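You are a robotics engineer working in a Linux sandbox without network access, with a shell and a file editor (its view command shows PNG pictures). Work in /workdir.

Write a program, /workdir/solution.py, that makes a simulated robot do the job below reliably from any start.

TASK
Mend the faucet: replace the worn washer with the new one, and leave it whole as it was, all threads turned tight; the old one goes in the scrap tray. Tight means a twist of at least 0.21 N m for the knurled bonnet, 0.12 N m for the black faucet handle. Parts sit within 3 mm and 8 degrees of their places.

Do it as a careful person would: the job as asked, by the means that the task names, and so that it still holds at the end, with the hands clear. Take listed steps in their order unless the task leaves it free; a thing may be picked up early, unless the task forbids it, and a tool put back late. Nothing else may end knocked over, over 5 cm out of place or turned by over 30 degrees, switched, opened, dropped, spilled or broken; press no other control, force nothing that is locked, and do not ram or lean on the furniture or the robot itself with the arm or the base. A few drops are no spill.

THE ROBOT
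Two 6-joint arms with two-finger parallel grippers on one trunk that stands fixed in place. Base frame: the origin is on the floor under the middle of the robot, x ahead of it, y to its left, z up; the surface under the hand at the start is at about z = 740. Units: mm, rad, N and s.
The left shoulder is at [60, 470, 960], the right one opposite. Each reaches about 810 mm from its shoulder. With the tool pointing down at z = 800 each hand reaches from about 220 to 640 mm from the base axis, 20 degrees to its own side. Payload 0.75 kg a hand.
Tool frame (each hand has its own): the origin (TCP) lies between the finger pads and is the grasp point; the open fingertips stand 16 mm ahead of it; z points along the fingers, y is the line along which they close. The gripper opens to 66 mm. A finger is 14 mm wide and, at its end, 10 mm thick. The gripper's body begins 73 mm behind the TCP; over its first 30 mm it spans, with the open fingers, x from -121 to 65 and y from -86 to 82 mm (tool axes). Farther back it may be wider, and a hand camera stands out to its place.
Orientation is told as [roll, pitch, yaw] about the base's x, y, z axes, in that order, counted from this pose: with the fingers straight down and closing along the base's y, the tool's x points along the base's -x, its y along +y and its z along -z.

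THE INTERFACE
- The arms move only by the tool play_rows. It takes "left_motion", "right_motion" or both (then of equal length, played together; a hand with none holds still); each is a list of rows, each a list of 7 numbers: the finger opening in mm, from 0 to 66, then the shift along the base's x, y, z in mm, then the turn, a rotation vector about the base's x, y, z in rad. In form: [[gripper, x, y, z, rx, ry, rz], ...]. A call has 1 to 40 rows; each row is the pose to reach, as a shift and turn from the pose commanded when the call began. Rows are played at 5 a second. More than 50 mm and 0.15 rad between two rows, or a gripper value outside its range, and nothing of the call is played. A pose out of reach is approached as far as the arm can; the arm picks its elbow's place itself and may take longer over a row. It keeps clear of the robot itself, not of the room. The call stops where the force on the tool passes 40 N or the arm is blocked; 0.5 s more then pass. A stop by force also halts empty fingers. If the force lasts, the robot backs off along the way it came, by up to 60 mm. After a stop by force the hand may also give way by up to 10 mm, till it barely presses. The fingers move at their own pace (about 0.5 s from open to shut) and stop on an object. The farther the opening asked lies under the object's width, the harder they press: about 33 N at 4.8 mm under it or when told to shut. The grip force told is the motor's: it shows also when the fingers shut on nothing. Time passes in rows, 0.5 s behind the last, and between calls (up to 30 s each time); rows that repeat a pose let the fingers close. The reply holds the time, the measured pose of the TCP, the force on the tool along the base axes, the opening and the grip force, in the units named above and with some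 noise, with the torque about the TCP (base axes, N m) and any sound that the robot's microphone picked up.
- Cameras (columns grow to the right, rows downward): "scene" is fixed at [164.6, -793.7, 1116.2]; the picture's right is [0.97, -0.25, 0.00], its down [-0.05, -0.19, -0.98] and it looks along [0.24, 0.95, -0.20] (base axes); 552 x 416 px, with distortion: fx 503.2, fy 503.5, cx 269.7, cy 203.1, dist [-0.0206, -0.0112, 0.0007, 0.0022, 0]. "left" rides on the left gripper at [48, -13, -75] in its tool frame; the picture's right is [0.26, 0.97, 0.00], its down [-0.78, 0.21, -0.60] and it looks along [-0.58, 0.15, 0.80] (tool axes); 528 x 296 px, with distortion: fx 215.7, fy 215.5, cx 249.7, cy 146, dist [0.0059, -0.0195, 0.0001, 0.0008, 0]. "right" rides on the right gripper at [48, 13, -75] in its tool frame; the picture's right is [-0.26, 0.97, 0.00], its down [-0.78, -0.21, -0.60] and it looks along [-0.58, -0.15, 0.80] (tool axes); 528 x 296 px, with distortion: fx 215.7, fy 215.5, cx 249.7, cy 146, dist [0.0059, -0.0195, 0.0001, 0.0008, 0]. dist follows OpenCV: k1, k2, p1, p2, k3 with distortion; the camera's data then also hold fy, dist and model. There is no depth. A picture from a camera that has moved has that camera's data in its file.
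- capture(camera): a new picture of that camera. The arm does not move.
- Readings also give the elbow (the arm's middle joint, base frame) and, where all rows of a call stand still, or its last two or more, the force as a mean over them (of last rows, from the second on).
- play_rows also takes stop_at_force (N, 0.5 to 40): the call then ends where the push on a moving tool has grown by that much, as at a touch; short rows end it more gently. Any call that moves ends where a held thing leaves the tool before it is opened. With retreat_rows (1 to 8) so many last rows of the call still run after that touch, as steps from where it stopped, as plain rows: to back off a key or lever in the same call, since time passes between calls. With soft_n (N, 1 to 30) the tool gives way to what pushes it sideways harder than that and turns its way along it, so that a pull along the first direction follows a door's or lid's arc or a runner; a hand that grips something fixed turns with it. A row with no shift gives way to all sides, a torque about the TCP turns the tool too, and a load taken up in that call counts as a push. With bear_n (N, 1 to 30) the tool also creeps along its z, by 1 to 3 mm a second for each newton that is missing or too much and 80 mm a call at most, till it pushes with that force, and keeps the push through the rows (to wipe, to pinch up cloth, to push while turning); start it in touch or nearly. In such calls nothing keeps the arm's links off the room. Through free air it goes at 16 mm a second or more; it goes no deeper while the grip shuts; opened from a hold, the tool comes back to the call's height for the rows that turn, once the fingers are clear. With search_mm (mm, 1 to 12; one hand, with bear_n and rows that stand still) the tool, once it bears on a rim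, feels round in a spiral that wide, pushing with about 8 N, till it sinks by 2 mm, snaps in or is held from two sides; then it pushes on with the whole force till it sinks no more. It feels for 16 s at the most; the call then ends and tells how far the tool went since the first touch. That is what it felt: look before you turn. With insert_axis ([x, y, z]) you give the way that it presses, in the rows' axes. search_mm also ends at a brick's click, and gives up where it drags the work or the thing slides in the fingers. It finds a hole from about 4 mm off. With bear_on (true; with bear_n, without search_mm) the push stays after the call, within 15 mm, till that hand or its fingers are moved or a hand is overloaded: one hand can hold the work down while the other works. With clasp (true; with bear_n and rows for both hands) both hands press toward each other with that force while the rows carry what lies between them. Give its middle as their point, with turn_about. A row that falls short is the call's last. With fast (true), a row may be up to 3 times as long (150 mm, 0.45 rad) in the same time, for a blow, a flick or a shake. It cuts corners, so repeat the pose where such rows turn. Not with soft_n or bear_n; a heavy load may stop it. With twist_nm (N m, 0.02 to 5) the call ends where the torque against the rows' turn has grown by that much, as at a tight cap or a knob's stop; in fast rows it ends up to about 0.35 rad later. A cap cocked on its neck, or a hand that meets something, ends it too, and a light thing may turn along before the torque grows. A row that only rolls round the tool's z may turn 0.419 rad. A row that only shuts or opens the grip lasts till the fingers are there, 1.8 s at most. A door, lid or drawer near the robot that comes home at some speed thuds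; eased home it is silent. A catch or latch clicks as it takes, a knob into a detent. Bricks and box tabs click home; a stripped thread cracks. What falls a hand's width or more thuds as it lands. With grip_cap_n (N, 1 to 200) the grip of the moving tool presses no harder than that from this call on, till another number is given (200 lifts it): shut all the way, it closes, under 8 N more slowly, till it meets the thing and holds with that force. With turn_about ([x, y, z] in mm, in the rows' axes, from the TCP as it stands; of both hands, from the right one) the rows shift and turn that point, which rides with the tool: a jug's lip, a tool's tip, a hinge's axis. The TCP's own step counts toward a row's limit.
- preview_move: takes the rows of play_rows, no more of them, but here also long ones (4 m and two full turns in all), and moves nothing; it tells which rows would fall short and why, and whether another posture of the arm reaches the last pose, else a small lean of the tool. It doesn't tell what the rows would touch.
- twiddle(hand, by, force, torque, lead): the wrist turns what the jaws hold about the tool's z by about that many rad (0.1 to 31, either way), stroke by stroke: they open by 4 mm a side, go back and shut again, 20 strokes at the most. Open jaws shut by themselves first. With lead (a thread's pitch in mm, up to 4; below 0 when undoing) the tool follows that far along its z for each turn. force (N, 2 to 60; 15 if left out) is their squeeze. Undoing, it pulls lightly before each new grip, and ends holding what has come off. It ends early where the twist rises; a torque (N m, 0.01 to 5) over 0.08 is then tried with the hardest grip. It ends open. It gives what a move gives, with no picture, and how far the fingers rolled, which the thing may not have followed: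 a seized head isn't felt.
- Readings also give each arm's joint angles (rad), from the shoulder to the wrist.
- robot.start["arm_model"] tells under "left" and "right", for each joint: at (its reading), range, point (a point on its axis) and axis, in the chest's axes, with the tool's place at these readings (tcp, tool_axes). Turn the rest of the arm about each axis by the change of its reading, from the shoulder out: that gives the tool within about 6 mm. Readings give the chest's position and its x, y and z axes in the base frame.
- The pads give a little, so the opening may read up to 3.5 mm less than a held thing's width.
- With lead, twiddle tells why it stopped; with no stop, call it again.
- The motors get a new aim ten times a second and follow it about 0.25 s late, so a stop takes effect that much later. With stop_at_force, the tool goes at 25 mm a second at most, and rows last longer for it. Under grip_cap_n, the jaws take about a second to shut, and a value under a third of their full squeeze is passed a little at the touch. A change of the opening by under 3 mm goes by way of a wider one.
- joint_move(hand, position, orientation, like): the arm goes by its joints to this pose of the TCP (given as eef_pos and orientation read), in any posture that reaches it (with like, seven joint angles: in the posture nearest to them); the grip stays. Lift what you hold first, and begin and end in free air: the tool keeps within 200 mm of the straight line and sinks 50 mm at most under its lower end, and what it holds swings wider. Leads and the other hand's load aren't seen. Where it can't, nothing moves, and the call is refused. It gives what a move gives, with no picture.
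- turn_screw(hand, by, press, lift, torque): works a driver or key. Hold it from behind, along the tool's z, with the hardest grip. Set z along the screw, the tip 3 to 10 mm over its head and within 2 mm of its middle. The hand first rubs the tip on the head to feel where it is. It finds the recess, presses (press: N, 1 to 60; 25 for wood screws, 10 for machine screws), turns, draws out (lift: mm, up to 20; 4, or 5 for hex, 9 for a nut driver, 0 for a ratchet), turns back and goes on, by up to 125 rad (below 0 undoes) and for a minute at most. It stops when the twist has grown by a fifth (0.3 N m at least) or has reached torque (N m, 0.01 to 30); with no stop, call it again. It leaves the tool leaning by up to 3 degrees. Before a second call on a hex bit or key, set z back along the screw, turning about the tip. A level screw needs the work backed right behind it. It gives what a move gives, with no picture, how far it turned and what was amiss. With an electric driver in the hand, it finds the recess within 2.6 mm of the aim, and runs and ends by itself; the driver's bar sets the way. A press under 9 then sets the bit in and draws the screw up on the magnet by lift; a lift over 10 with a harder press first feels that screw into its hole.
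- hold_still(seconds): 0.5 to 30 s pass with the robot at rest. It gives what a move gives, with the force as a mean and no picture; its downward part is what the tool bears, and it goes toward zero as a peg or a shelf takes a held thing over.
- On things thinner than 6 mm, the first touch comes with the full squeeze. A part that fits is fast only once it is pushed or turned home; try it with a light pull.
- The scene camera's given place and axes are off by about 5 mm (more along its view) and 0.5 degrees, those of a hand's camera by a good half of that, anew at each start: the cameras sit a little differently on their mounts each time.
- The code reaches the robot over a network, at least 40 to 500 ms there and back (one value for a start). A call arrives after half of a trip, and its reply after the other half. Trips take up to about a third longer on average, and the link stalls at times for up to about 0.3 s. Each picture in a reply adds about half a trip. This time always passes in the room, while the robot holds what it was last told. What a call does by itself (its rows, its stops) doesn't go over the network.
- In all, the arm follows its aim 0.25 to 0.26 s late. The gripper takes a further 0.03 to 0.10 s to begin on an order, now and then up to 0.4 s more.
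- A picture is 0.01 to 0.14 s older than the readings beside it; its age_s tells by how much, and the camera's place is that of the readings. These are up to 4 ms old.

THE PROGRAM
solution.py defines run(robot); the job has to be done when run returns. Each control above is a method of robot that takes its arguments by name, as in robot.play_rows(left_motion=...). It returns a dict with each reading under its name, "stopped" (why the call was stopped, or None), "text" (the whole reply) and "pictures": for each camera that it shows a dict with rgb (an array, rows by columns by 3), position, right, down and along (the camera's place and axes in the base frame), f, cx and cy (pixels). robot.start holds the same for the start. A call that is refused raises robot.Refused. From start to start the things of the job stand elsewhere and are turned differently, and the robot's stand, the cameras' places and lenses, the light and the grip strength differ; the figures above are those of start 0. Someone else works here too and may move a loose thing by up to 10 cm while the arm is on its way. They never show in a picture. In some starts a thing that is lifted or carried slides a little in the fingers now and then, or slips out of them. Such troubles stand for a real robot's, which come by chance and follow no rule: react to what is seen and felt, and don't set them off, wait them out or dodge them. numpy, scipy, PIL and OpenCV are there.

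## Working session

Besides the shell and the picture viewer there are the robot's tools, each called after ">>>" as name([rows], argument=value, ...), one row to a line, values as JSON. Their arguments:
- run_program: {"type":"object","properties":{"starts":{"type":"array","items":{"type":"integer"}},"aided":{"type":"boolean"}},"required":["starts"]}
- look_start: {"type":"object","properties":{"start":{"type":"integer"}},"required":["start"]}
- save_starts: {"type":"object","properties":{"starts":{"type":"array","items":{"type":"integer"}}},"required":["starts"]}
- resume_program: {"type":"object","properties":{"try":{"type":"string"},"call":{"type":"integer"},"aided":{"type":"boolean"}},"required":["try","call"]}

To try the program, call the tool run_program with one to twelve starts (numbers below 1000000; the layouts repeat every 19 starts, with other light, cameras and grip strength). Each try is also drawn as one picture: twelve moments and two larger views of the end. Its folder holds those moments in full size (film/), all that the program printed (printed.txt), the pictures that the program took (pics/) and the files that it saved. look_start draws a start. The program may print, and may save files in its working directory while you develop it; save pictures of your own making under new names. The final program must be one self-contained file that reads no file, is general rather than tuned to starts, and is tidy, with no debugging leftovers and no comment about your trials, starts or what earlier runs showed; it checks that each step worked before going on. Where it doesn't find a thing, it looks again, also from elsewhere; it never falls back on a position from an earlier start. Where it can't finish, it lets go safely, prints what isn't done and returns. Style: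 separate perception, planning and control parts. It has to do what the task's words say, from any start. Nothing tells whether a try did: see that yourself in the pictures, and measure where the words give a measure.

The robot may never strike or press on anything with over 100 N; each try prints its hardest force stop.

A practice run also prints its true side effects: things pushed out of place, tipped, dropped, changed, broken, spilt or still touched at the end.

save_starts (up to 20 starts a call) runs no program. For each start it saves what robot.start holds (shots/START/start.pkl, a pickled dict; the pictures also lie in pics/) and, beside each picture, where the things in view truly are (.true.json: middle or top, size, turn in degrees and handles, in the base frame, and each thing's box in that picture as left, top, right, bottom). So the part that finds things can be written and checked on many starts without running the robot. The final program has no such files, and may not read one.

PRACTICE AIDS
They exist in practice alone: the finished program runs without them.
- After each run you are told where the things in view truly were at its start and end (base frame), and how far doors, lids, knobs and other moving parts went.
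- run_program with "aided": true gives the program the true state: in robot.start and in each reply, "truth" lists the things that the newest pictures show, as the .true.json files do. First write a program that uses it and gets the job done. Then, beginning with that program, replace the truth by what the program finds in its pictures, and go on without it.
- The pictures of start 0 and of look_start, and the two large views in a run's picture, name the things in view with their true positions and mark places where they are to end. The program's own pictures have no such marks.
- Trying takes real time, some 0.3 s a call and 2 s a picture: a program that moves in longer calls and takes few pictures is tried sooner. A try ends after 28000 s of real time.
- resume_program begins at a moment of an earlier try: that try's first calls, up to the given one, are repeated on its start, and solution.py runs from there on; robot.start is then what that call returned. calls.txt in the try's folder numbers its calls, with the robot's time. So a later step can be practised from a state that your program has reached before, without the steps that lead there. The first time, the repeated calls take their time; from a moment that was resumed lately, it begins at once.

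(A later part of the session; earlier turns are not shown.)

```bash
cd /workdir && cat src/30_vision* src/40_finding*
```

```text
# =====================================================================================
# Perception: fitting shapes to pictures
# =====================================================================================

SAMPLE_PX = 3.0  # spacing of the outline points in a picture
EDGE_NOISE_PX = 0.9
RANDOM = np.random.default_rng(0)


class Body:
    """A thing at rest, in the room or (held) in the tool's frame, with its pose and how well that is known."""

    def __init__(self, solids, pose, spread=(0, 0, 0, 0, 0, 0), held=False):
        self.solids, self.guess, self.held = solids, pose, held
        self.spread = np.maximum(np.array(spread, float), 1e-6)
        self.errors = np.zeros(6)

    @property
    def pose(self):
        return self.guess.nudged(self.errors)

    def move(self, motion):
        self.guess, self.errors = motion @ self.pose, np.zeros(6)

    @property
    def surface(self):
        return self.pose.out(np.concatenate([solid.surface for solid in self.solids]))


def picture_pose(picture):
    axes = np.array([picture["right"], picture["down"], picture["along"]], float).T
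    return Pose(picture["position"], nearest_rotation(axes))


class Shot:
    """A picture and the bodies that it may show; errors is the camera's own slack in it."""

    HAND_SLACK = [0.3, 0.3, 0.3, 0.0015, 0.0015, 0.0015]
    FIXED_SLACK = [5.0, 5.0, 5.0, 0.009, 0.009, 0.009]

    def __init__(self, picture, bodies, arm=None, angles=None, opening=None):
        self.picture, self.opening = picture, opening
        self.rgb = np.asarray(picture["rgb"], np.float32) / 255
        self.smooth = cv2.GaussianBlur(self.rgb, (0, 0), 0.7)
        self.size = np.array(self.rgb.shape[1::-1])
        self.focus = np.array([picture["f"], picture.get("fy", picture["f"])])
        self.middle = np.array([picture["cx"], picture["cy"]])
        self.distortion = np.array(picture.get("dist", np.zeros(5)), float)
        self.told = picture_pose(picture)
        self.arm, self.angles = arm, angles
        self.fingers = Body(finger_solids(opening), Pose(), held=True) if arm else None
        self.bodies = list(bodies) + ([self.fingers] if arm else [])
        self.errors, self.spread = np.zeros(6), np.array(self.HAND_SLACK if arm else self.FIXED_SLACK)
        self.matches = {}

    @property
    def camera(self):
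        if self.arm is None:
            return self.told.nudged(self.errors)
        return (self.arm.true_pose(self.angles) @ self.arm.mount).nudged(self.errors)

    def relation(self, body):
        """A body's pose in the camera's frame."""
        return (self.arm.mount if body.held else self.camera).inverse() @ body.pose

    def pixels(self, points):
        """Where points of the camera's frame show; those far out of view land far outside the picture."""
        flat = points[..., :2] / np.maximum(points[..., 2:], 1e-3)
        x, y = np.clip(flat[..., 0], -1.6, 1.6), np.clip(flat[..., 1], -1.6, 1.6)
        k1, k2, p1, p2, k3 = self.distortion
        square = np.minimum(x * x + y * y, 2.6)
        bulge = square * (k1 + square * (k2 + square * k3))
        flat = flat + np.stack([x * bulge + 2 * p1 * x * y + p2 * (square + 2 * x * x),
                                y * bulge + 2 * p2 * x * y + p1 * (square + 2 * y * y)], -1)
        return flat * self.focus + self.middle

    def inside(self, pixels, margin=2):
        return np.all((pixels >= margin) & (pixels <= self.size - 1 - margin), -1)

    def hidden(self, points, bodies=None, dark_only=False):
        """Which points of the camera's frame lie behind one of the bodies."""
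        hidden = np.zeros(len(points), bool)
        for body in self.bodies if bodies is None else bodies:
            relation = self.relation(body)
            eye, local = relation.into(np.zeros(3)), relation.into(points)
            for solid in body.solids:
                if not dark_only or solid.look == DARK or body is self.fingers:
                    hidden |= solid.hides(eye, local)
        return hidden

    def outline(self, body, among=None):
        """The visible outline of a body: points in its frame, outward normals in the picture, and looks."""
        relation = self.relation(body)
        eye = relation.into(np.zeros(3))
        shown = [solid for solid in body.solids if solid.look is not None]
        pieces = [solid.outline(eye, SAMPLE_PX * length(eye - solid.middle) / self.focus[0]) for solid in shown]
        points, tangents, outward = gathered(pieces)
        looks = np.concatenate([np.full(len(piece[0]), solid.look) for piece, solid in zip(pieces, shown)])
        seen, tangents, outward = relation.out(points), tangents @ relation.R.T, outward @ relation.R.T
        across = unit(np.cross(seen, tangents))
        across *= np.sign((across * outward).sum(1, keepdims=True))
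        along = self.pixels(seen + 0.1 * tangents) - self.pixels(seen)
        normals = unit(along[:, ::-1] * [1, -1])
        normals *= np.sign(((self.pixels(seen + 0.1 * across) - self.pixels(seen)) * normals).sum(1, keepdims=True))
        beside = across * 2.0 * seen[:, 2:] / self.focus[0]
        others = [other for other in (self.bodies if among is None else among) if other is not body]
        good = (seen[:, 2] > 5) & ~self.hidden(seen, [body] + others)
        good &= ~self.hidden(0.98 * (seen + beside), others) & ~self.hidden(0.98 * (seen - beside), others)
        good &= (looks != DARK) | ~self.hidden(5 * (seen + beside), [body] + others, dark_only=True)
        return points[good], normals[good], looks[good]

    def match(self, body, reach):
        """Seek the picture's edge within reach pixels of each outline point."""
        points, normals, looks = self.outline(body)
        pixels = self.pixels(self.relation(body).out(points))
        keep = self.inside(pixels, 3)
        points, normals, looks, pixels = points[keep], normals[keep], looks[keep], pixels[keep]
        if not len(points):
            self.matches[body] = Matches(points, pixels, normals, np.zeros(0))
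            return
        steps = np.arange(-reach - 1, reach + 1.01, 0.5)
        line = pixels[:, None] + steps[:, None] * normals[:, None]
        tangents = normals[:, None, ::-1] * [1, -1]
        profile = sum(sample(self.smooth, line + shift * tangents) for shift in (-1, 0, 1)) / 3
        slope, steps = profile[:, 2:] - profile[:, :-2], steps[1:-1]
        strength = np.where(looks[:, None] == EITHER, np.linalg.norm(slope, axis=2),
                            looks[:, None] * slope.sum(2) / np.sqrt(3))
        contrast = strength / (profile[:, 1:-1].mean(2) + 0.04)
        peak = (strength[:, 1:-1] >= strength[:, :-2]) & (strength[:, 1:-1] > strength[:, 2:])
        merit = peak * np.minimum(contrast[:, 1:-1], 0.6) * np.exp(-0.5 * (steps[1:-1] / (0.8 * reach)) ** 2)
        rows, best = np.arange(len(points)), merit.argmax(1) + 1
        before, at, after = (strength[rows, best + k] for k in (-1, 0, 1))
        offset = steps[best] + 0.25 * np.clip((before - after) / np.minimum(before - 2 * at + after, -1e-9), -2, 2)
        weights = np.clip((contrast[rows, best] - 0.04) / 0.15, 0, 1) * (merit.max(1) > 0)
        self.matches[body] = Matches(points, pixels + offset[:, None] * normals, normals, weights)

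    def rates(self, body, points):
        """Where a body's points show, and how they move in the picture with each estimate's errors."""
        camera = self.arm.mount if body.held else self.camera
        places = body.pose.out(points)
        seen = camera.into(places)
        pixels = self.pixels(seen)
        per_mm = np.stack([self.pixels(seen + 0.01 * axis) - pixels for axis in camera.R], -1) / 0.01

        def about(pivot):
            return np.concatenate([per_mm, np.cross((places - pivot)[:, None], per_mm)], -1)

        rates, by_camera = {body: about(body.pose.p)}, -about(camera.p)
        if body.held:
            rates[self.arm] = np.concatenate([np.zeros_like(by_camera), by_camera], -1)
            return pixels, rates
        rates[self] = by_camera
        if self.arm:
            tool, by_joint = self.arm.chain(self.angles + self.arm.errors[:6])
            rates[self.arm] = np.concatenate([-about(tool.p) @ by_joint, by_camera @ np.kron(np.eye(2), tool.R)], -1)
        return pixels, rates

    def misses(self, body):
        matches = self.matches[body]
        return ((self.pixels(self.relation(body).out(matches.points)) - matches.pixels) * matches.normals).sum(1)

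    def support(self, body):
        """How many of a body's outline points lie on an edge, and how many there are."""
        weights = self.matches[body].weights
        return float((weights * (np.abs(self.misses(body)) < 1.0)).sum()), len(weights)

    def evidence(self, body):
        """How much of the picture's edges a body's outline explains; what it covers twice counts once."""
        matches = self.matches[body]
        fits = matches.weights * np.exp(-self.misses(body) ** 2)
        near = np.linalg.norm(matches.pixels[:, None] - matches.pixels, axis=2) / SAMPLE_PX
        return float((fits / np.maximum(1, np.maximum(1 - near, 0).sum(1)) - 0.2).sum())

    def mask(self, bodies, margin=3):
        """Which pixels show one of these bodies, or lie close beside it."""
        mask = np.zeros(self.size[::-1], np.uint8)
        for body in bodies:
            for solid in body.solids:
                points = self.relation(body).out(solid.surface)
                pixels = np.clip(self.pixels(points[points[:, 2] > 2]), -4000, 4000)
                if len(pixels):
                    cv2.fillConvexPoly(mask, cv2.convexHull(pixels.round().astype(np.int32)), 1)
        return cv2.dilate(mask, np.ones((2 * margin + 1,) * 2, np.uint8)) > 0

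    def visible(self, places):
        """Where places in the room show in the picture, and which of them are in sight."""
        seen = self.camera.into(places)
        pixels = self.pixels(seen)
        return pixels, self.inside(pixels) & (seen[:, 2] > 0) & ~self.hidden(seen)


def gradients(levels, blur, mask):
    """The gradients of one or two levels of a picture, capped in strength and left blank under a mask."""
    field = np.concatenate([np.stack(np.gradient(cv2.GaussianBlur(level, (0, 0), blur))[::-1], -1) for level in levels], -1)
    return field / np.maximum(np.linalg.norm(field, axis=-1, keepdims=True), 0.2 / blur) * ~mask[..., None]


class Matches:
    def __init__(self, points, pixels, normals, weights):
        self.points, self.pixels, self.normals, self.weights = points, pixels, normals, weights


def sample(image, pixels):
    """The image's values at a two-dimensional array of pixel places."""
    pixels = np.asarray(pixels, np.float32)
    return np.concatenate([cv2.remap(image, part[..., 0], part[..., 1], cv2.INTER_LINEAR)
                           for part in np.array_split(pixels, len(pixels) // 30000 + 1)])


def edge_scores(field, pixels, normals, looks):
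    """How well each trial's outline points (trials x points x 2) lie on fitting edges, from -1 to 1."""
    across = (sample(field, pixels).reshape(*pixels.shape[:2], -1, 2) * normals[:, None]).sum(-1)
    return np.where(looks == EITHER, 0.6 * (np.linalg.norm(across, axis=-1) - 0.2), looks * across[..., 0]).mean(-1)


class Fit:
    """A least-squares estimate of bodies' poses, and perhaps of an arm's errors, from the edges in shots."""

    def __init__(self, free):
        self.free, self.shots, self.sought = list(free), [], {}

    def slices(self):
        ends = np.cumsum([len(item.errors) for item in self.free + self.shots])
        return {item: slice(end - len(item.errors), end) for item, end in zip(self.free + self.shots, ends)}, ends[-1]

    def jacobian(self, shot, body, points):
        slices, count = self.slices()
        pixels, rates = shot.rates(body, points)
        jacobian = np.zeros((len(points), 2, count))
        for item in rates.keys() & slices.keys():
            jacobian[:, :, slices[item]] = rates[item]
        return pixels, jacobian

    def equations(self, tolerance):
        items = self.free + self.shots
        stiffness = np.concatenate([item.spread for item in items]) ** -2.0
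        matrix, pull = np.diag(stiffness), -stiffness * np.concatenate([item.errors for item in items])
        for shot in self.shots:
            for body, matches in shot.matches.items():
                if body in self.sought[shot] and len(matches.points):
                    pixels, jacobian = self.jacobian(shot, body, matches.points)
                    misses = ((pixels - matches.pixels) * matches.normals).sum(1)
                    rows = np.einsum("ni,nij->nj", matches.normals, jacobian)
                    weights = matches.weights / (1 + (misses / tolerance) ** 2) / EDGE_NOISE_PX ** 2
                    matrix += rows.T @ (rows * weights[:, None])
                    pull -= rows.T @ (misses * weights)
        return matrix, pull

    def apply(self, step):
        for item, part in self.slices()[0].items():
            item.errors = item.errors + step[part]

    def refine(self, shots, reaches=(4, 3, 2, 2)):
        for reach in reaches:
            for shot in shots:
                for body in self.sought[shot]:
                    shot.match(body, reach)
            for _ in range(2):
                self.apply(np.linalg.solve(*self.equations(0.3 * reach)))

    def snap(self, shot, body, tint, trials=20000):
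        """Jump to the likely estimate under which a body's outline lies best on a shot's edges."""
        among = [other for other in shot.bodies if other is not shot.fingers]
        points, normals, looks = (part[::2] for part in shot.outline(body, among))
        pixels, jacobian = self.jacobian(shot, body, points)
        keep = shot.inside(pixels, -40)
        if keep.sum() < 6:
            return
        pixels, jacobian, normals, looks = pixels[keep], jacobian[keep], normals[keep], looks[keep]
        root = np.linalg.cholesky(np.linalg.inv(self.equations(1.0)[0]))
        left, sizes, right = np.linalg.svd((jacobian @ root).reshape(-1, len(root)), full_matrices=False)
        modes = (left[:, :6] * sizes[:6]).T.astype(np.float32)
        spreads = sizes[:6] / np.sqrt(len(pixels))
        if spreads[0] < 1.0:
            return
        mask = shot.mask([shot.fingers] if shot.arm and body is not shot.fingers else [])

        def scores(draws, blur):
            trial = pixels.astype(np.float32) + (draws.astype(np.float32) @ modes).reshape(len(draws), -1, 2)
            field = gradients([tint(shot.smooth)], blur, mask)
            return edge_scores(field, trial, normals, looks) - 0.002 * (draws ** 2).sum(1)

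        draws = 1.4 * RANDOM.standard_normal((int(min(trials, 300 * spreads[0] * spreads[1] + 300)), 6))
        for blur, jitter in ((2.5, 2.0), (1.6, 1.2), (1.2, 0.6)):
            draws = np.repeat(draws[np.argsort(-scores(draws, blur))[:40]], 60, axis=0)
            draws += RANDOM.standard_normal(draws.shape) * np.minimum(jitter / (spreads + 1e-9), 0.5)
        self.apply(root @ right[:6].T @ draws[scores(draws, 1.2).argmax()])

    def add(self, shot, body, tint=None):
        """Seek a body in a shot: close to where it is expected or, with a tint to go by, wherever it is likely."""
        if shot not in self.shots:
            self.shots.append(shot)
            self.sought[shot] = []
        if tint:
            self.snap(shot, body, tint)
        self.sought[shot].append(body)
        self.refine([shot])

    def support(self, body):
        """The share of a body's outline that lies on edges, over all shots."""
        counts = np.array([shot.support(body) for shot in self.shots if body in self.sought[shot]]).sum(0)
        return counts[0] / max(counts[1], 10)

    def doubt(self, item):
        """The standard deviations of an item's errors."""
        return np.sqrt(np.diag(np.linalg.inv(self.equations(1.0)[0])))[self.slices()[0][item]]


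# =====================================================================================
# Perception: finding things
# =====================================================================================

FAUCET_SCORE = 0.33  # the least edge score at which the faucet counts as seen
THING_MERIT = 1.05  # the least sum of edge score and support at which a loose thing does
score_of = itemgetter(0)


def grid(middle, radius, step):
    """Level places in a square round a middle."""
    steps = np.arange(-radius + step / 2, radius, step)
    return middle + np.stack(np.meshgrid(steps, steps, [0.0]), -1).reshape(-1, 3)


def slide(shot, field, body, shifts, among=()):
    """The edge scores of a body's outline under each of some shifts, and where the outline then shows."""
    points, normals, looks = (part[::len(part) // 100 + 1] for part in shot.outline(body, among))
    if len(points) < 6:
        return np.zeros(len(shifts)), np.zeros((len(shifts), 1, 2))
    relation = shot.relation(body)
    pixels = shot.pixels(np.float32(relation.out(points) + (shifts @ body.pose.R @ relation.R.T)[:, None]))
    return edge_scores(field, pixels, normals, looks), pixels


def search(shot, level, mask, solids, rests, middle, radius, blur):
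    """Slide a shape over a level square, in each rest; (score, pose) of where it fits the shot, the best first."""
    field, camera, found = gradients([level], blur, mask), shot.camera, []
    tile = 2 * radius / np.ceil(2 * radius / (0.25 * length(camera.p - middle)))
    for centre in grid(middle, radius, tile):
        if not shot.inside(shot.pixels(camera.into(centre)), -30):
            continue
        shifts = grid(np.zeros(3), tile / 2, 1.2 * blur * length(camera.p - centre) / shot.focus[0])
        for rest in rests:
            scores, pixels = slide(shot, field, Body(solids, rest.shifted(centre)), shifts)
            in_sight = sample(np.float32(~mask), pixels[None, scores.argmax()]).mean()
            found.append((float(scores.max() / max(in_sight, 0.6)), rest.shifted(centre + shifts[scores.argmax()])))
    return sorted(found, key=score_of, reverse=True)


def spot_faucet(shot):
    """The whole faucet, roughly, wherever it stands on the table before the robot; None if it is not seen."""
    rests = [upright((0, 0, 0), yaw) for yaw in (-0.3, 0, 0.3)]
    found = search(shot, brightness(shot.smooth), shot.mask(shot.bodies), WHOLE_FAUCET, rests,
                   np.array([430, 0, TABLE_Z]), 300, 1.6)
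    if found and found[0][0] > FAUCET_SCORE:
        return Body(WHOLE_FAUCET, found[0][1], (20, 20, 5, 0, 0, 0.1))


def wood_level(shot, level, faucet):
    """A tint's level on the bare table."""
    pixels, seen = shot.visible(grid(faucet.out((-40, 0, 0)), 180, 15))
    return np.median(sample(level, pixels[None, seen]) if seen.sum() > 20 else level)


def has_colour(shot, kind, pose, faucet):
    pixels, seen = shot.visible(pose.out(kind.patch))
    levels = ((tint(shot.smooth), limits) for tint, limits in kind.colour.items())
    return seen.mean() > 0.3 and all(low < np.median(sample(level, pixels[None, seen])) - wood_level(shot, level, faucet) < high
                                     for level, (low, high) in levels)


def spot(shot, kind, faucet, middle, radius):
    """A thing of this kind on the table round middle, apart from the shot's bodies; None if none is seen."""
    level, look = kind.tint(shot.smooth), kind.face[0].look
    wood = wood_level(shot, level, faucet)
    level = np.minimum(level, wood + 0.2) if look == DARK else np.maximum(level, wood - 0.2)
    middle = np.r_[middle[:2], faucet.p[2]]
    size = np.ptp(Body(kind.solids, Pose()).surface[:, 0]) * shot.focus[0] / length(shot.camera.p - middle)
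    found = search(shot, level, shot.mask(shot.bodies, 2), kind.face, kind.rests, middle, radius, np.clip(size / 18, 1.1, 3))
    likely = ((score, pose) for score, pose in found
              if score > 0.3 and np.all(np.prod(faucet.into(pose.p)[:2] - WORKPLACE, axis=0) < 0)
              and has_colour(shot, kind, pose, faucet))
    trials = [(THING_MERIT, None)]
    for score, pose in islice(likely, 6):
        body = Body(kind.solids, pose, (10, 10, 1.2, 0, 0, 0.1))
        fit = Fit([body])
        fit.add(shot, body)
        trials.append((score + fit.support(body), body))
    return max(trials, key=score_of)[1]


def holds_scrap(shot, tray):
    """Whether something of a washer's size lies on the red floor of the tray."""
    pixels, seen = shot.visible(tray.out([(x, y, 8) for x in range(-46, 47, 2) for y in range(-34, 35, 2)]))
    level = sample(redness(shot.smooth), pixels[None])[0][seen]
    return seen.mean() > 0.5 and (level < 0.55 * np.median(level)).sum() > 25


def is_over_tray(shot, faucet, place):
    """Whether the shot shows only the tray's red round a place."""
    pixels, seen = shot.visible(place + 20 * circle(20, 2))
    level = redness(shot.smooth)
    return seen.mean() > 0.3 and np.mean(sample(level, pixels[None, seen]) > wood_level(shot, level, faucet) + 0.25) > 0.9


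def is_bare(shot, faucet, place, radius, least_seen):
    """Whether the shot shows nothing but wood within radius of a place, and at least a share of that."""
    places = grid(place, radius, 3.0)
    pixels, seen = shot.visible(places[np.linalg.norm(places - place, axis=1) < radius])
    seen &= sample(np.float32(shot.mask([body for body in shot.bodies if body.held], 8)), pixels[None])[0] == 0
    odd = np.zeros(len(seen), bool)
    for tint, limit in ((redness, 0.09), (greyness, 0.33), (brightness, -0.9)):
        level = cv2.GaussianBlur(tint(shot.smooth), (0, 0), 1.0)
        odd |= (sample(level, pixels[None])[0] - wood_level(shot, level, faucet)) / limit > 1
    return seen.mean() >= least_seen and odd[seen].sum() < 0.04 * len(seen)


def place_camera(wide, narrow):
    """Learn roughly where a hand's camera sits, from what changes in its picture as the fingers close in."""
    change = np.abs(np.log(wide.smooth + 0.04) - np.log(narrow.smooth + 0.04)).max(2, keepdims=True)
    rgb = np.repeat(np.interp(change, (0.2, 0.9), (200, 50)), 3, axis=2)
    shot = Shot({**narrow.picture, "rgb": rgb}, [], narrow.arm, narrow.angles, narrow.opening)
    Fit([shot.arm]).add(shot, shot.fingers, brightness)


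def spot_held(shot, part, guess):
    """How a part sits in the fingers, which centre it but let it slide and pivot; None if it is not seen there."""
    def fitted(pose, spread, head_start=0):
        body = Body(part.solids, pose, spread, held=True)
        Fit([body]).add(shot, body)
        return shot.evidence(body) + head_start, body

    def slid(cant, pivot):
        body = Body(part.solids, guess.nudged(np.r_[0, 0, 0, cant, pivot, 0]), held=True)
        scores = slide(shot, field, body, shifts, [shot.fingers])[0] - (shifts ** 2).sum(1) / 16000 - pivot ** 2 / 20
        return scores.max(), body.pose.shifted(shifts[scores.argmax()])

    field = gradients([brightness(shot.smooth), 0.7 * greyness(shot.smooth)], 1.0, shot.mask([]))
    shifts = np.array([(x, 0, z) for x in np.arange(-10, 10.1, 0.5) for z in range(-10, 19)])
    trials = [fitted(guess, (1, 0.6, 1, 0.015, 0.02, 0), head_start=7)]
    for cant in (0, 0.03, -0.03):
        moved = sorted((slid(cant, pivot) for pivot in np.arange(-0.5, 0.5, 1.2 / max(part.foot, 17))), key=score_of)
        trials += [fitted(pose, (2, 1, 2, 0.02, 0.05, 0)) for _, pose in moved[-6:]]
        body = max(trials, key=score_of)[1]
        found, count = shot.support(body)
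        if found > 0.6 * count:
            break
    return body if found > 0.45 * count else None


def height_over_seat(shot, part, faucet):
    """How far a part on the stem is above its seat; None if it is not seen there."""
    stand = Body(STAND, faucet, (1, 1, 1, 0, 0, 0))
    body = Body(part.solids, faucet @ part.seated, (1, 1, 4, 0, 0, 0))
    shot.bodies = [stand, body, shot.fingers]
    fit = Fit([stand, body])
    fit.add(shot, stand)
    fit.add(shot, body, brightness)
    return body.errors[2] - stand.errors[2] if fit.support(body) > 0.3 else None
```

```bash
cd /workdir && cat src/50_control* src/60_planning*
```

```text
# =====================================================================================
# Control
# =====================================================================================

WIDE_OPEN = 66.0
ROW_MM, ROW_RAD, MOST_ROWS = 48.0, 0.14, 40  # the limits of play_rows
MISS_WEIGHTS = np.array([1, 1, 0.4, 50, 50, 10])  # what counts in a pose: the place across, and the tilt


class DeadBands:
    """Where each joint sticks: it rests within band of its command plus centre. Both are learnt as it moves."""

    SCATTER = 0.002  # how far a joint that slips ends from where it was expected

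    def __init__(self):
        self.centre = np.array([0.0, 0.013, 0.007, 0.0, 0.0, 0.0])
        self.band = np.array([0.003, 0.013, 0.008, 0.003, 0.004, 0.002])
        self.doubt = np.array([np.diag([0.002 + 0.2 * band, 0.0005 + 0.15 * band]) ** 2 for band in self.band])

    def command(self, angles, ways=0):
        """The command that drags the joints to angles in these directions; with none, it leaves them at ease there."""
        return angles - self.centre + ways * self.band

    def learn(self, goal, reached, ways, travel):
        for k in np.flatnonzero(ways):
            doubt = self.doubt[k] + np.diag([0.0005 + 0.004 * travel, 0.0003]) ** 2
            miss, weights = np.clip(reached[k] - goal[k], -0.012, 0.012), np.array([1.0, -ways[k]])
            gain = doubt @ weights / (weights @ doubt @ weights + self.SCATTER ** 2)
            self.centre[k] += gain[0] * miss
            self.band[k] = np.clip(self.band[k] + gain[1] * miss, 0.001, 0.04)
            self.doubt[k] = doubt - np.outer(gain, weights @ doubt)


class Hand:
    """One arm with its gripper and camera. Poses given to it and by it are true ones, not readings."""

    def __init__(self, robot, side):
        self.robot, self.side = robot, side
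        start = robot.start
        chest = Pose(start["chest position"], np.array(start["chest axes"]).T)
        self.arm = Arm(start["arm_model"][side], chest, picture_pose(start["pictures"][side]))
        self.bands = DeadBands()
        self.read(start)
        self.grip = WIDE_OPEN
        self.part = self.load = None  # the part that it carries, and that part's body
        self.anchor()

    def read(self, reply):
        roll, pitch, yaw = reply[f"{self.side}_orientation"]
        self.read_pose = Pose(reply[f"{self.side}_eef_pos"], turn(yaw * Z) @ turn(pitch * Y) @ turn(roll * X) @ TOOL_DOWN)
        told = np.array(reply[f"{self.side}_joint angles"])[Arm.JOINTS]
        solved = self.arm.solve(self.read_pose, told)
        self.angles = told if solved is None else solved
        self.opening = reply[f"{self.side}_gripper_width"]
        self.squeeze = reply[f"{self.side}_finger_force"]
        self.reply = reply

    @property
    def pose(self):
        return self.arm.true_pose(self.angles)

    @property
    def has_lost_load(self):
        return self.load is not None and self.opening < 10

    def anchor(self):
        """Command the pose that the tool has, so that it is known what later rows count from."""
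        self.aim = self.arm.chain(self.bands.command(self.angles))[0]
        axes = self.aim.R @ TOOL_DOWN
        orientation = [np.arctan2(axes[2, 1], axes[2, 2]), -np.arcsin(axes[2, 0]), np.arctan2(axes[1, 0], axes[0, 0])]
        self.read(self.robot.joint_move(hand=self.side, position=self.aim.p.tolist(),
                                        orientation=[float(angle) for angle in orientation],
                                        like=np.insert(self.angles, 2, 0).tolist()))

    def look(self, bodies):
        picture = self.robot.capture(camera=self.side)["pictures"][self.side]
        return Shot(picture, bodies + [self.load] * bool(self.load), self.arm, self.angles, self.opening)

    def send(self, steps, **options):
        """Play rows of steps from the present aim; False if that was stopped."""
        rows = [[self.grip, *np.asarray(step, float).tolist()] for step in steps]
        self.read(self.robot.play_rows(**{f"{self.side}_motion": rows}, **options))
        self.aim = self.aim.nudged(np.asarray(steps[-1], float))
        return not self.reply["stopped"] and "out of reach" not in self.reply["text"]

    def play(self, commands):
        """Send the joints through these commands, a row for each or more."""
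        aims, last = [], self.aim
        for command in commands:
            step = last.step_to(self.arm.chain(command)[0])
            count = int(max(length(step[:3]) / ROW_MM, length(step[3:]) / ROW_RAD)) + 1
            aims += [last.nudged(step * (k + 1) / count) for k in range(count)]
            last = aims[-1]
        while aims:
            steps = [self.aim.step_to(aim) for aim in aims[:MOST_ROWS]]
            count = next((k for k, step in enumerate(steps) if length(step[3:]) > 2.5), MOST_ROWS)
            stopped, aims = not self.send(steps[:count]), aims[count:]
            if stopped:
                self.anchor()
            if self.has_lost_load:
                raise Trouble(f"the {self.part.name} has slipped out of the fingers")
            if stopped:
                raise Trouble(f"the {self.side} hand has been stopped on its way")

    def follow(self, path, free=True, ease=True):
        """Drag the joints along a path of angles, then leave them at ease. Only free moves teach the bands."""
        before, reached, ways, commands = self.angles, self.angles, np.zeros(6), []
        for angles in path:
            moving = np.abs(angles - reached) > 0.00025
            ways, reached = np.where(moving, np.sign(angles - reached), ways), np.where(moving, angles, reached)
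            commands.append(self.bands.command(angles, ways))
        self.play(commands + [commands[-1]] * 2 + [self.bands.command(path[-1])] * ease)
        if free:
            self.bands.learn(path[-1], self.angles, ways, np.abs(path[-1] - before)[1:3].max())

    def angles_for(self, pose):
        angles = self.arm.angles_for(pose, self.angles)
        if angles is None:
            raise Trouble(f"the {self.side} hand does not reach {pose.p.round()}")
        return angles

    def glide(self, pose, pace=12.0, **options):
        """Go to a pose on a straight line, by pace mm a row."""
        start, step = self.pose, self.pose.step_to(pose)
        count = int(max(length(step[:3]), 200 * length(step[3:])) / pace) + 1
        self.follow([self.angles_for(start.nudged(step * (k + 1) / count)) for k in range(count)], **options)

    def miss(self, pose):
        return length(MISS_WEIGHTS * self.pose.step_to(pose))

    def correct(self, pose):
        """Step toward a nearby pose with those joints only whose move gains more than its scatter loses."""
        tool, rates = self.arm.chain(self.angles + self.arm.errors[:6])
        miss, rates = MISS_WEIGHTS * tool.step_to(pose), MISS_WEIGHTS[:, None] * rates
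        options = []
        for choice in range(1, 64):
            chosen = rates * (choice >> np.arange(6) & 1)
            change = np.linalg.pinv(chosen) @ miss
            options.append((length(miss - rates @ change) ** 2 + length(0.7 * DeadBands.SCATTER * chosen) ** 2, change))
        self.follow([self.angles + min(options, key=score_of)[1]])

    def settle(self, pose, tolerance=0.8, tries=10):
        """Go to a nearby pose in free air, and correct until the tool is within tolerance of it."""
        bands = deepcopy(self.bands)
        for attempt in range(tries):
            miss = self.miss(pose)
            if miss < tolerance * (1 + attempt / tries):
                break
            if miss > 5 and attempt > 3:
                self.bands = bands  # a hindered move teaches nothing true
                self.relax()
                raise Trouble(f"something is in the {self.side} hand's way")
            if miss < 6:
                self.correct(pose)
            else:
                self.glide(pose)

    def relax(self):
        self.follow([self.angles], free=False)

    def sink(self, goal, push=7.0):
        """Go down over a pose step by step, till it is reached or the tool lags by push; how far above it that is."""
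        left = aim = self.pose.p[2] - goal.p[2]
        while left > 1.0 and left - aim < push - 1:
            aim = max(min(aim, left) - np.clip(left, 2, 4), left - push)
            self.glide(goal.shifted(aim * Z), free=False)
            left = self.pose.p[2] - goal.p[2]
        if left - aim > 2:
            self.relax()
        return left

    def jiggle(self, pose, size=3.0):
        """Sweep to and fro across a pose, first along the arm and then sideways."""
        along = self.arm.inward(pose.p)
        shifts = [size * np.sin(phase) * way for way in (along, np.cross(Z, along)) for phase in np.linspace(0, 2 * np.pi, 15)]
        self.follow([self.angles_for(pose.shifted(shift)) for shift in shifts], free=False)

    def set_grip(self, opening):
        self.grip = float(np.clip(opening, 0, WIDE_OPEN))
        self.send([np.zeros(6)] * 2)

    def let_go(self, opening):
        self.part = self.load = None
        self.set_grip(opening)

    def roll(self, by, pace=0.4, **options):
        """Turn the tool about its own axis, anticlockwise as seen from behind it; False if that was stopped."""
        count = int(abs(by) / pace) + 1
        return self.send([np.r_[0, 0, 0, -by * (k + 1) / count * self.aim.R[:, 2]] for k in range(count)], **options)

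    @property
    def yaw(self):
        return Pose(R=self.pose.R @ TOOL_DOWN).yaw

    @property
    def wound(self):
        """How far the last joint is turned from its middle, anticlockwise as seen from behind the tool."""
        return -self.angles[5] * np.sign(self.arm.axes[5] @ self.arm.tool.R[:, 2])

    @property
    def twist(self):
        return float(np.array(self.reply[f"{self.side}_torque"]) @ self.read_pose.R[:, 2])


# =====================================================================================
# Planning
# =====================================================================================

PICK_SLACK, STEM_SLACK = 24.0, 14.0  # how much wider than a part the fingers open on the table, and on the faucet


def gripper_boxes(opening):
    """Boxes round the gripper in the tool's frame, as pairs of a low and a high corner."""
    half = opening / 2
    finger = np.array([[(-7, half, -20), (8, half + 10, 16)], [(-13, half, -50), (30, half + 20, -20)],
                       [(-15, half, -73), (38, half + 50, -50)]])
    body = [[(-40, -86, -105), (40, 86, -73)],  # the fingers' rail
            [(30, -32, -102), (66, 32, -66)],  # the camera
            [(-125, -28, -142), (-30, 28, -75)],  # the bracket
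            [(-45, -45, -150), (45, 45, -105)], [(-50, -50, -260), (50, 50, -150)]]  # the wrist
    return np.concatenate([finger, np.sort(finger * [1, -1, 1], axis=1), body])


class Room:
    """What stands in the hands' way: the table, the faucet, the loose things, the leaflet, and the robot's beam."""

    def __init__(self, faucet):
        self.faucet, self.things = faucet, {}

    def bodies(self, without=()):
        return [self.faucet] + [body for kind, body in self.things.items() if kind not in without]

    def on_stem(self, height):
        """The place on the stem's axis at this height over the table."""
        return self.faucet.pose.out(height * Z)

    def hides(self, eye, place, without=()):
        return any(solid.hides(body.pose.into(eye), body.pose.into([place]))[0]
                   for body in self.bodies(without) for solid in body.solids)

    def gauge(self, opening, load=None, without=(), low=False):
        """A function that tells how near the gripper and its load come to anything; if low, they may touch the table."""
        points = np.concatenate([body.surface for body in self.bodies(without)])
        boxes = gripper_boxes(opening)
        if load:
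            boxes = np.concatenate([boxes, [[load.surface.min(0), load.surface.max(0)]]])
        corners = np.array([(x, y, z) for pair in boxes for x in pair[:, 0] for y in pair[:, 1] for z in pair[:, 2]])
        above_fingers = corners[:, 2] < -60
        middles, halves = boxes.mean(1)[:, None], np.diff(boxes, axis=1) / 2

        def clearance(pose):
            beyond = np.maximum(np.abs(pose.into(points) - middles) - halves, 0)
            places = pose.out(corners)
            ahead, aside, up = self.faucet.pose.into(places).T
            trunk = np.maximum(places[:, 0] - TRUNK_FRONT, places[:, 2] - TRUNK_TOP)
            leaflet = np.maximum(LEAFLET_NEAREST + 0.33 * up - 0.12 * np.abs(aside) - ahead, up - LEAFLET_HEIGHT)
            table = up[above_fingers] - 15 if low else up
            return min(np.sqrt((beyond ** 2).sum(-1).min()), leaflet.min(), trunk.min(), table.min())

        return clearance


def swing(start, goal, pace=0.05):
    """The joint angles, row by row, of a move that turns all joints evenly."""
    count = int(np.abs((goal - start) * [1, 1, 1, 0.6, 0.6, 0.45]).max() / pace) + 1
    return [start + (goal - start) * (k + 1) / count for k in range(count)]


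def route(arm, start, goal, clearance, margin):
    """A path of joint angles from start to goal that keeps margin from everything, as far as its ends do."""
    ends = [arm.true_pose(start), arm.true_pose(goal)]
    gaps = [min(margin, clearance(end)) - 1.5 for end in ends]

    def clear(a, b):
        return all(clearance(pose) >= min(gap + 0.2 * length(pose.p - end.p) for gap, end in zip(gaps, ends)) or
                   clearance(pose) >= margin for pose in map(arm.true_pose, swing(a, b, 0.015)))

    def stopovers(end, seed):
        shifts = [up * Z + back * way for up in (0, 40, 90, 160, 240) for back in (0, 60, 130)
                  for way in (arm.inward(end.p), unit(end.R[:, 0] * [1, 1, 0]))]
        found = (arm.angles_for(end.shifted(shift), seed) for shift in np.unique(np.round(shifts), axis=0))
        return [angles for angles in found if angles is not None and clear(seed, angles)]

    if clear(start, goal):
        return swing(start, goal)
    firsts, seconds = stopovers(ends[0], start), stopovers(ends[1], goal)
    ways = [(start, first, second, goal) for first in firsts for second in seconds]
    for way in sorted(ways, key=lambda way: np.abs(np.diff(way, axis=0)[:, :3]).sum()):
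        if clear(way[1], way[2]):
            return swing(way[0], way[1]) + swing(way[1], way[2]) + swing(way[2], way[3])
    if margin > 8:
        return route(arm, start, goal, clearance, 0.7 * margin)
    raise Trouble("there is no free way for the hand")


def viewpoint(arm, target, distance, yaw, lean=0.0, roll=0.0, raised=0.15):
    """The tool's pose at which its camera has target at this distance, raised so far above the picture's middle."""
    axes = tool_pose((0, 0, 0), yaw, lean).R @ turn(roll * X)
    sight = arm.mount.out(distance * unit(np.array([0, -raised, 1])))
    return Pose(target - axes @ sight, axes)


def views(arm, room, kind, target, distance, clearance, leans=(0, -0.2, 0.2, 0.4, 0.6, 0.8)):
    """Poses, the best first and each from another side, from which a hand's camera sees a thing at target."""
    sides = []
    for factor, lean, side in product((1, 1.3, 1.7), leans, (0, 0.6, -0.6, 1.2, -1.2)):
        pose = viewpoint(arm, target, factor * distance, arm.bearing(target) + side, lean, raised=0.3)
        if side not in sides and arm.angles_for(pose) is not None and clearance(pose) > 25:
            if not room.hides((pose @ arm.mount).p, target + 25 * Z, without=[kind]):
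                sides.append(side)
                yield pose


YAWS = np.array([0, 1, -1, 2, -2, 3, -3, 4, -4, 5, -5, 6, -6]) * 0.4  # turns of the tool from the arm's bearing
AWKWARD = 0.6  # the cost of a grasp beyond which a part is better brought to another place first


def grasp_pose(part, pose, yaw, lean):
    """Where the tool grips a part that stands at pose, with the fingertips no lower than its foot."""
    tool = tool_pose(pose.p, yaw, lean)
    tool = tool.shifted((part.foot - part.grip) * tool.R[:, 2])
    lowest = tool.p[2] - FINGERTIP * np.cos(lean) - 6 * abs(np.sin(lean))
    return tool.shifted(max(0, pose.p[2] - part.foot - lowest) * Z)


def hover_pose(part, grasp):
    """The pose behind a grasp from which the part is in plain sight, with the fingers clear over it."""
    return grasp.shifted(-max(40, part.height - part.grip + FINGERTIP + 20) * grasp.R[:, 2])


def holding_pose(load, place, yaw):
    """The tool's pose at which its load stands upright with its origin at place."""
    axes = tool_pose(place, yaw).R
    axis = axes @ load.pose.R[:, 2]
    axes = turn(unit(np.cross(axis, Z)) * np.arccos(np.clip(axis[2], -1, 1))) @ axes
    return Pose(place - axes @ load.pose.p, axes)


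def cheapest(arm, options, clearance, least=6.0):
    """Of (cost, poses, choice) options that the arm can take, the (cost, choice) that is best; nearness costs too."""
    best = (np.inf, None)
    for cost, poses, choice in sorted(options, key=score_of):
        if cost >= best[0]:
            break
        if max(map(arm.stretch, poses)) < -4 and (gap := min(map(clearance, poses))) > least:
            cost += 0.02 * max(0, 22 - gap)
            if cost < best[0] and all(arm.angles_for(pose) is not None for pose in poses):
                best = (cost, choice)
    return best


def plan_grasp(arm, room, part, pose):
    """The cost of the best grasp of a part that stands at pose, and its yaw and lean."""
    options = []
    for side, lean in product(YAWS, (0, 0.1, -0.1, 0.2, -0.2, 0.3, -0.3, 0.4, 0.5, 0.6)):
        grasp = grasp_pose(part, pose, arm.bearing(pose.p) + side, lean)
        options.append((abs(lean) + 0.05 * abs(side), (grasp, hover_pose(part, grasp)), (arm.bearing(pose.p) + side, lean)))
    return cheapest(arm, options, room.gauge(part.width + PICK_SLACK, without=[part], low=True))


def plan_setting(arm, room, part, load, place):
    """The yaw with which the tool best sets its load down at a place."""
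    options = []
    for side in YAWS:
        pose = holding_pose(load, place + part.foot * Z, arm.bearing(place) + side)
        options.append((0.05 * abs(side), (pose.shifted(-12 * Z), pose.shifted(50 * Z)), arm.bearing(place) + side))
    return cheapest(arm, options, room.gauge(part.width + PICK_SLACK, without=[part], low=True))[1]


def within_reach(arm, pose, pivot):
    """A pose, leant about a pivot by as little as keeps the arm from standing straight."""
    lean = turn(np.clip((arm.stretch(pose) + 9) / 190, 0, 0.1) * np.cross(Z, arm.inward(pose.p)))
    return Pose(pivot + lean @ (pose.p - pivot), lean @ pose.R)


def gate_pose(arm, room, pose, load):
    """The pose over this one at which fingers and load clear the stem's top, and amply so if the arm reaches."""
    lowest = pose.out(load.surface)[:, 2].min() if load else pose.p[2] - FINGERTIP
    gates = [pose.shifted((room.on_stem(STEM_TOP + gap)[2] - lowest) * Z) for gap in ((18, 14, 10, 8) if load else (5,))]
    return within_reach(arm, next((gate for gate in gates if arm.stretch(gate) < -10), gates[-1]), room.on_stem(STEM_TOP))


def beside(arm, gate):
    """The pose from which a gate is entered, and to which it is left: a little higher, and nearer to the shoulder."""
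    return gate.shifted(55 * arm.inward(gate.p) + 14 * Z)


def plan_insertion(arm, room, part, load):
    """The yaw with which the tool best slips its load over the stem."""
    options = []
    for side in YAWS:
        yaw = arm.bearing(room.faucet.pose.p) + side
        pose = holding_pose(load, room.on_stem(STEM_TOP + part.foot), yaw)
        gate = gate_pose(arm, room, pose, load)
        options.append((0.05 * abs(side) + 0.01 * max(0, arm.stretch(pose) + 28), (gate, beside(arm, gate)), yaw))
    return cheapest(arm, options, room.gauge(part.width + STEM_SLACK))[1]


def plan_drop(arm, room, load):
    """The tool's pose at which its load is low in the tray, as near to the tray's middle as can be."""
    tray, options = room.things[TRAY].pose, []
    for x, y, height, side, lean in product((0, 14, -14, 28, -28), (0, 16, -16), (14, 26), YAWS, (0, 0.2, -0.2, 0.4, -0.4, 0.6, 0.8)):
        place = tray.out((x, y, height + 8 * abs(lean)))
        pose = tool_pose(place, arm.bearing(place) + side, lean)
        pose = pose.shifted(-pose.R @ load.pose.p)
        cost = 0.015 * np.hypot(x, y) + 0.03 * height + 0.5 * abs(lean) + 0.05 * abs(side)
        options.append((cost, (pose, pose.shifted(50 * Z)), pose))
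    return cheapest(arm, options, room.gauge(WORN_WASHER.width + STEM_SLACK, low=True))[1]


def parking_places(arm, taker, room, part, load=None):
    """Places on the table where an arm can stand a part and the taker get it again; the roomiest first, and well apart."""
    faucet = room.faucet.pose
    places = faucet.out([(x, y, 0) for x in range(-175, 1, 10) for y in range(-250, 251, 10)])
    gaps = np.full(len(places), 90.0)
    for kind, body in [(None, room.faucet), *room.things.items()]:
        gap = np.linalg.norm(places[:, None, :2] - body.surface[::3, :2], axis=2).min(1)
        gaps = np.minimum(gaps, gap + (15 if kind in (TRAY, BONNET) else 0))
    reach, takers_reach = (np.linalg.norm((places - each.shoulder)[:, :2], axis=1) for each in (arm, taker))
    for_handing_over = (np.abs(places[:, 1]) < 90) | (reach > 550)
    costs = 0.1 * np.linalg.norm(places - faucet.p, axis=1) + 0.5 * np.maximum(takers_reach - 550, 0) - gaps
    costs += 40 * for_handing_over if arm is taker else np.maximum(reach - 550, 0)
    fit = (gaps > 50) & (reach < 590) & (takers_reach < 660) & (places[:, 0] > TRUNK_FRONT + 80)
    load = load or Body(part.solids, Pose((part.grip - part.foot) * Z, TOOL_DOWN), held=True)
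    tried, offered = [], []
    for place in places[fit][np.argsort(costs[fit])]:
        if all(length(place - other) > 18 for other in tried) and all(length(place - other) > 40 for other in offered):
            tried.append(place)
            if plan_setting(arm, room, part, load, place) is not None:
                if plan_grasp(taker, room, part, upright(place + part.foot * Z))[0] < AWKWARD:
                    offered.append(place)
                    yield place
```

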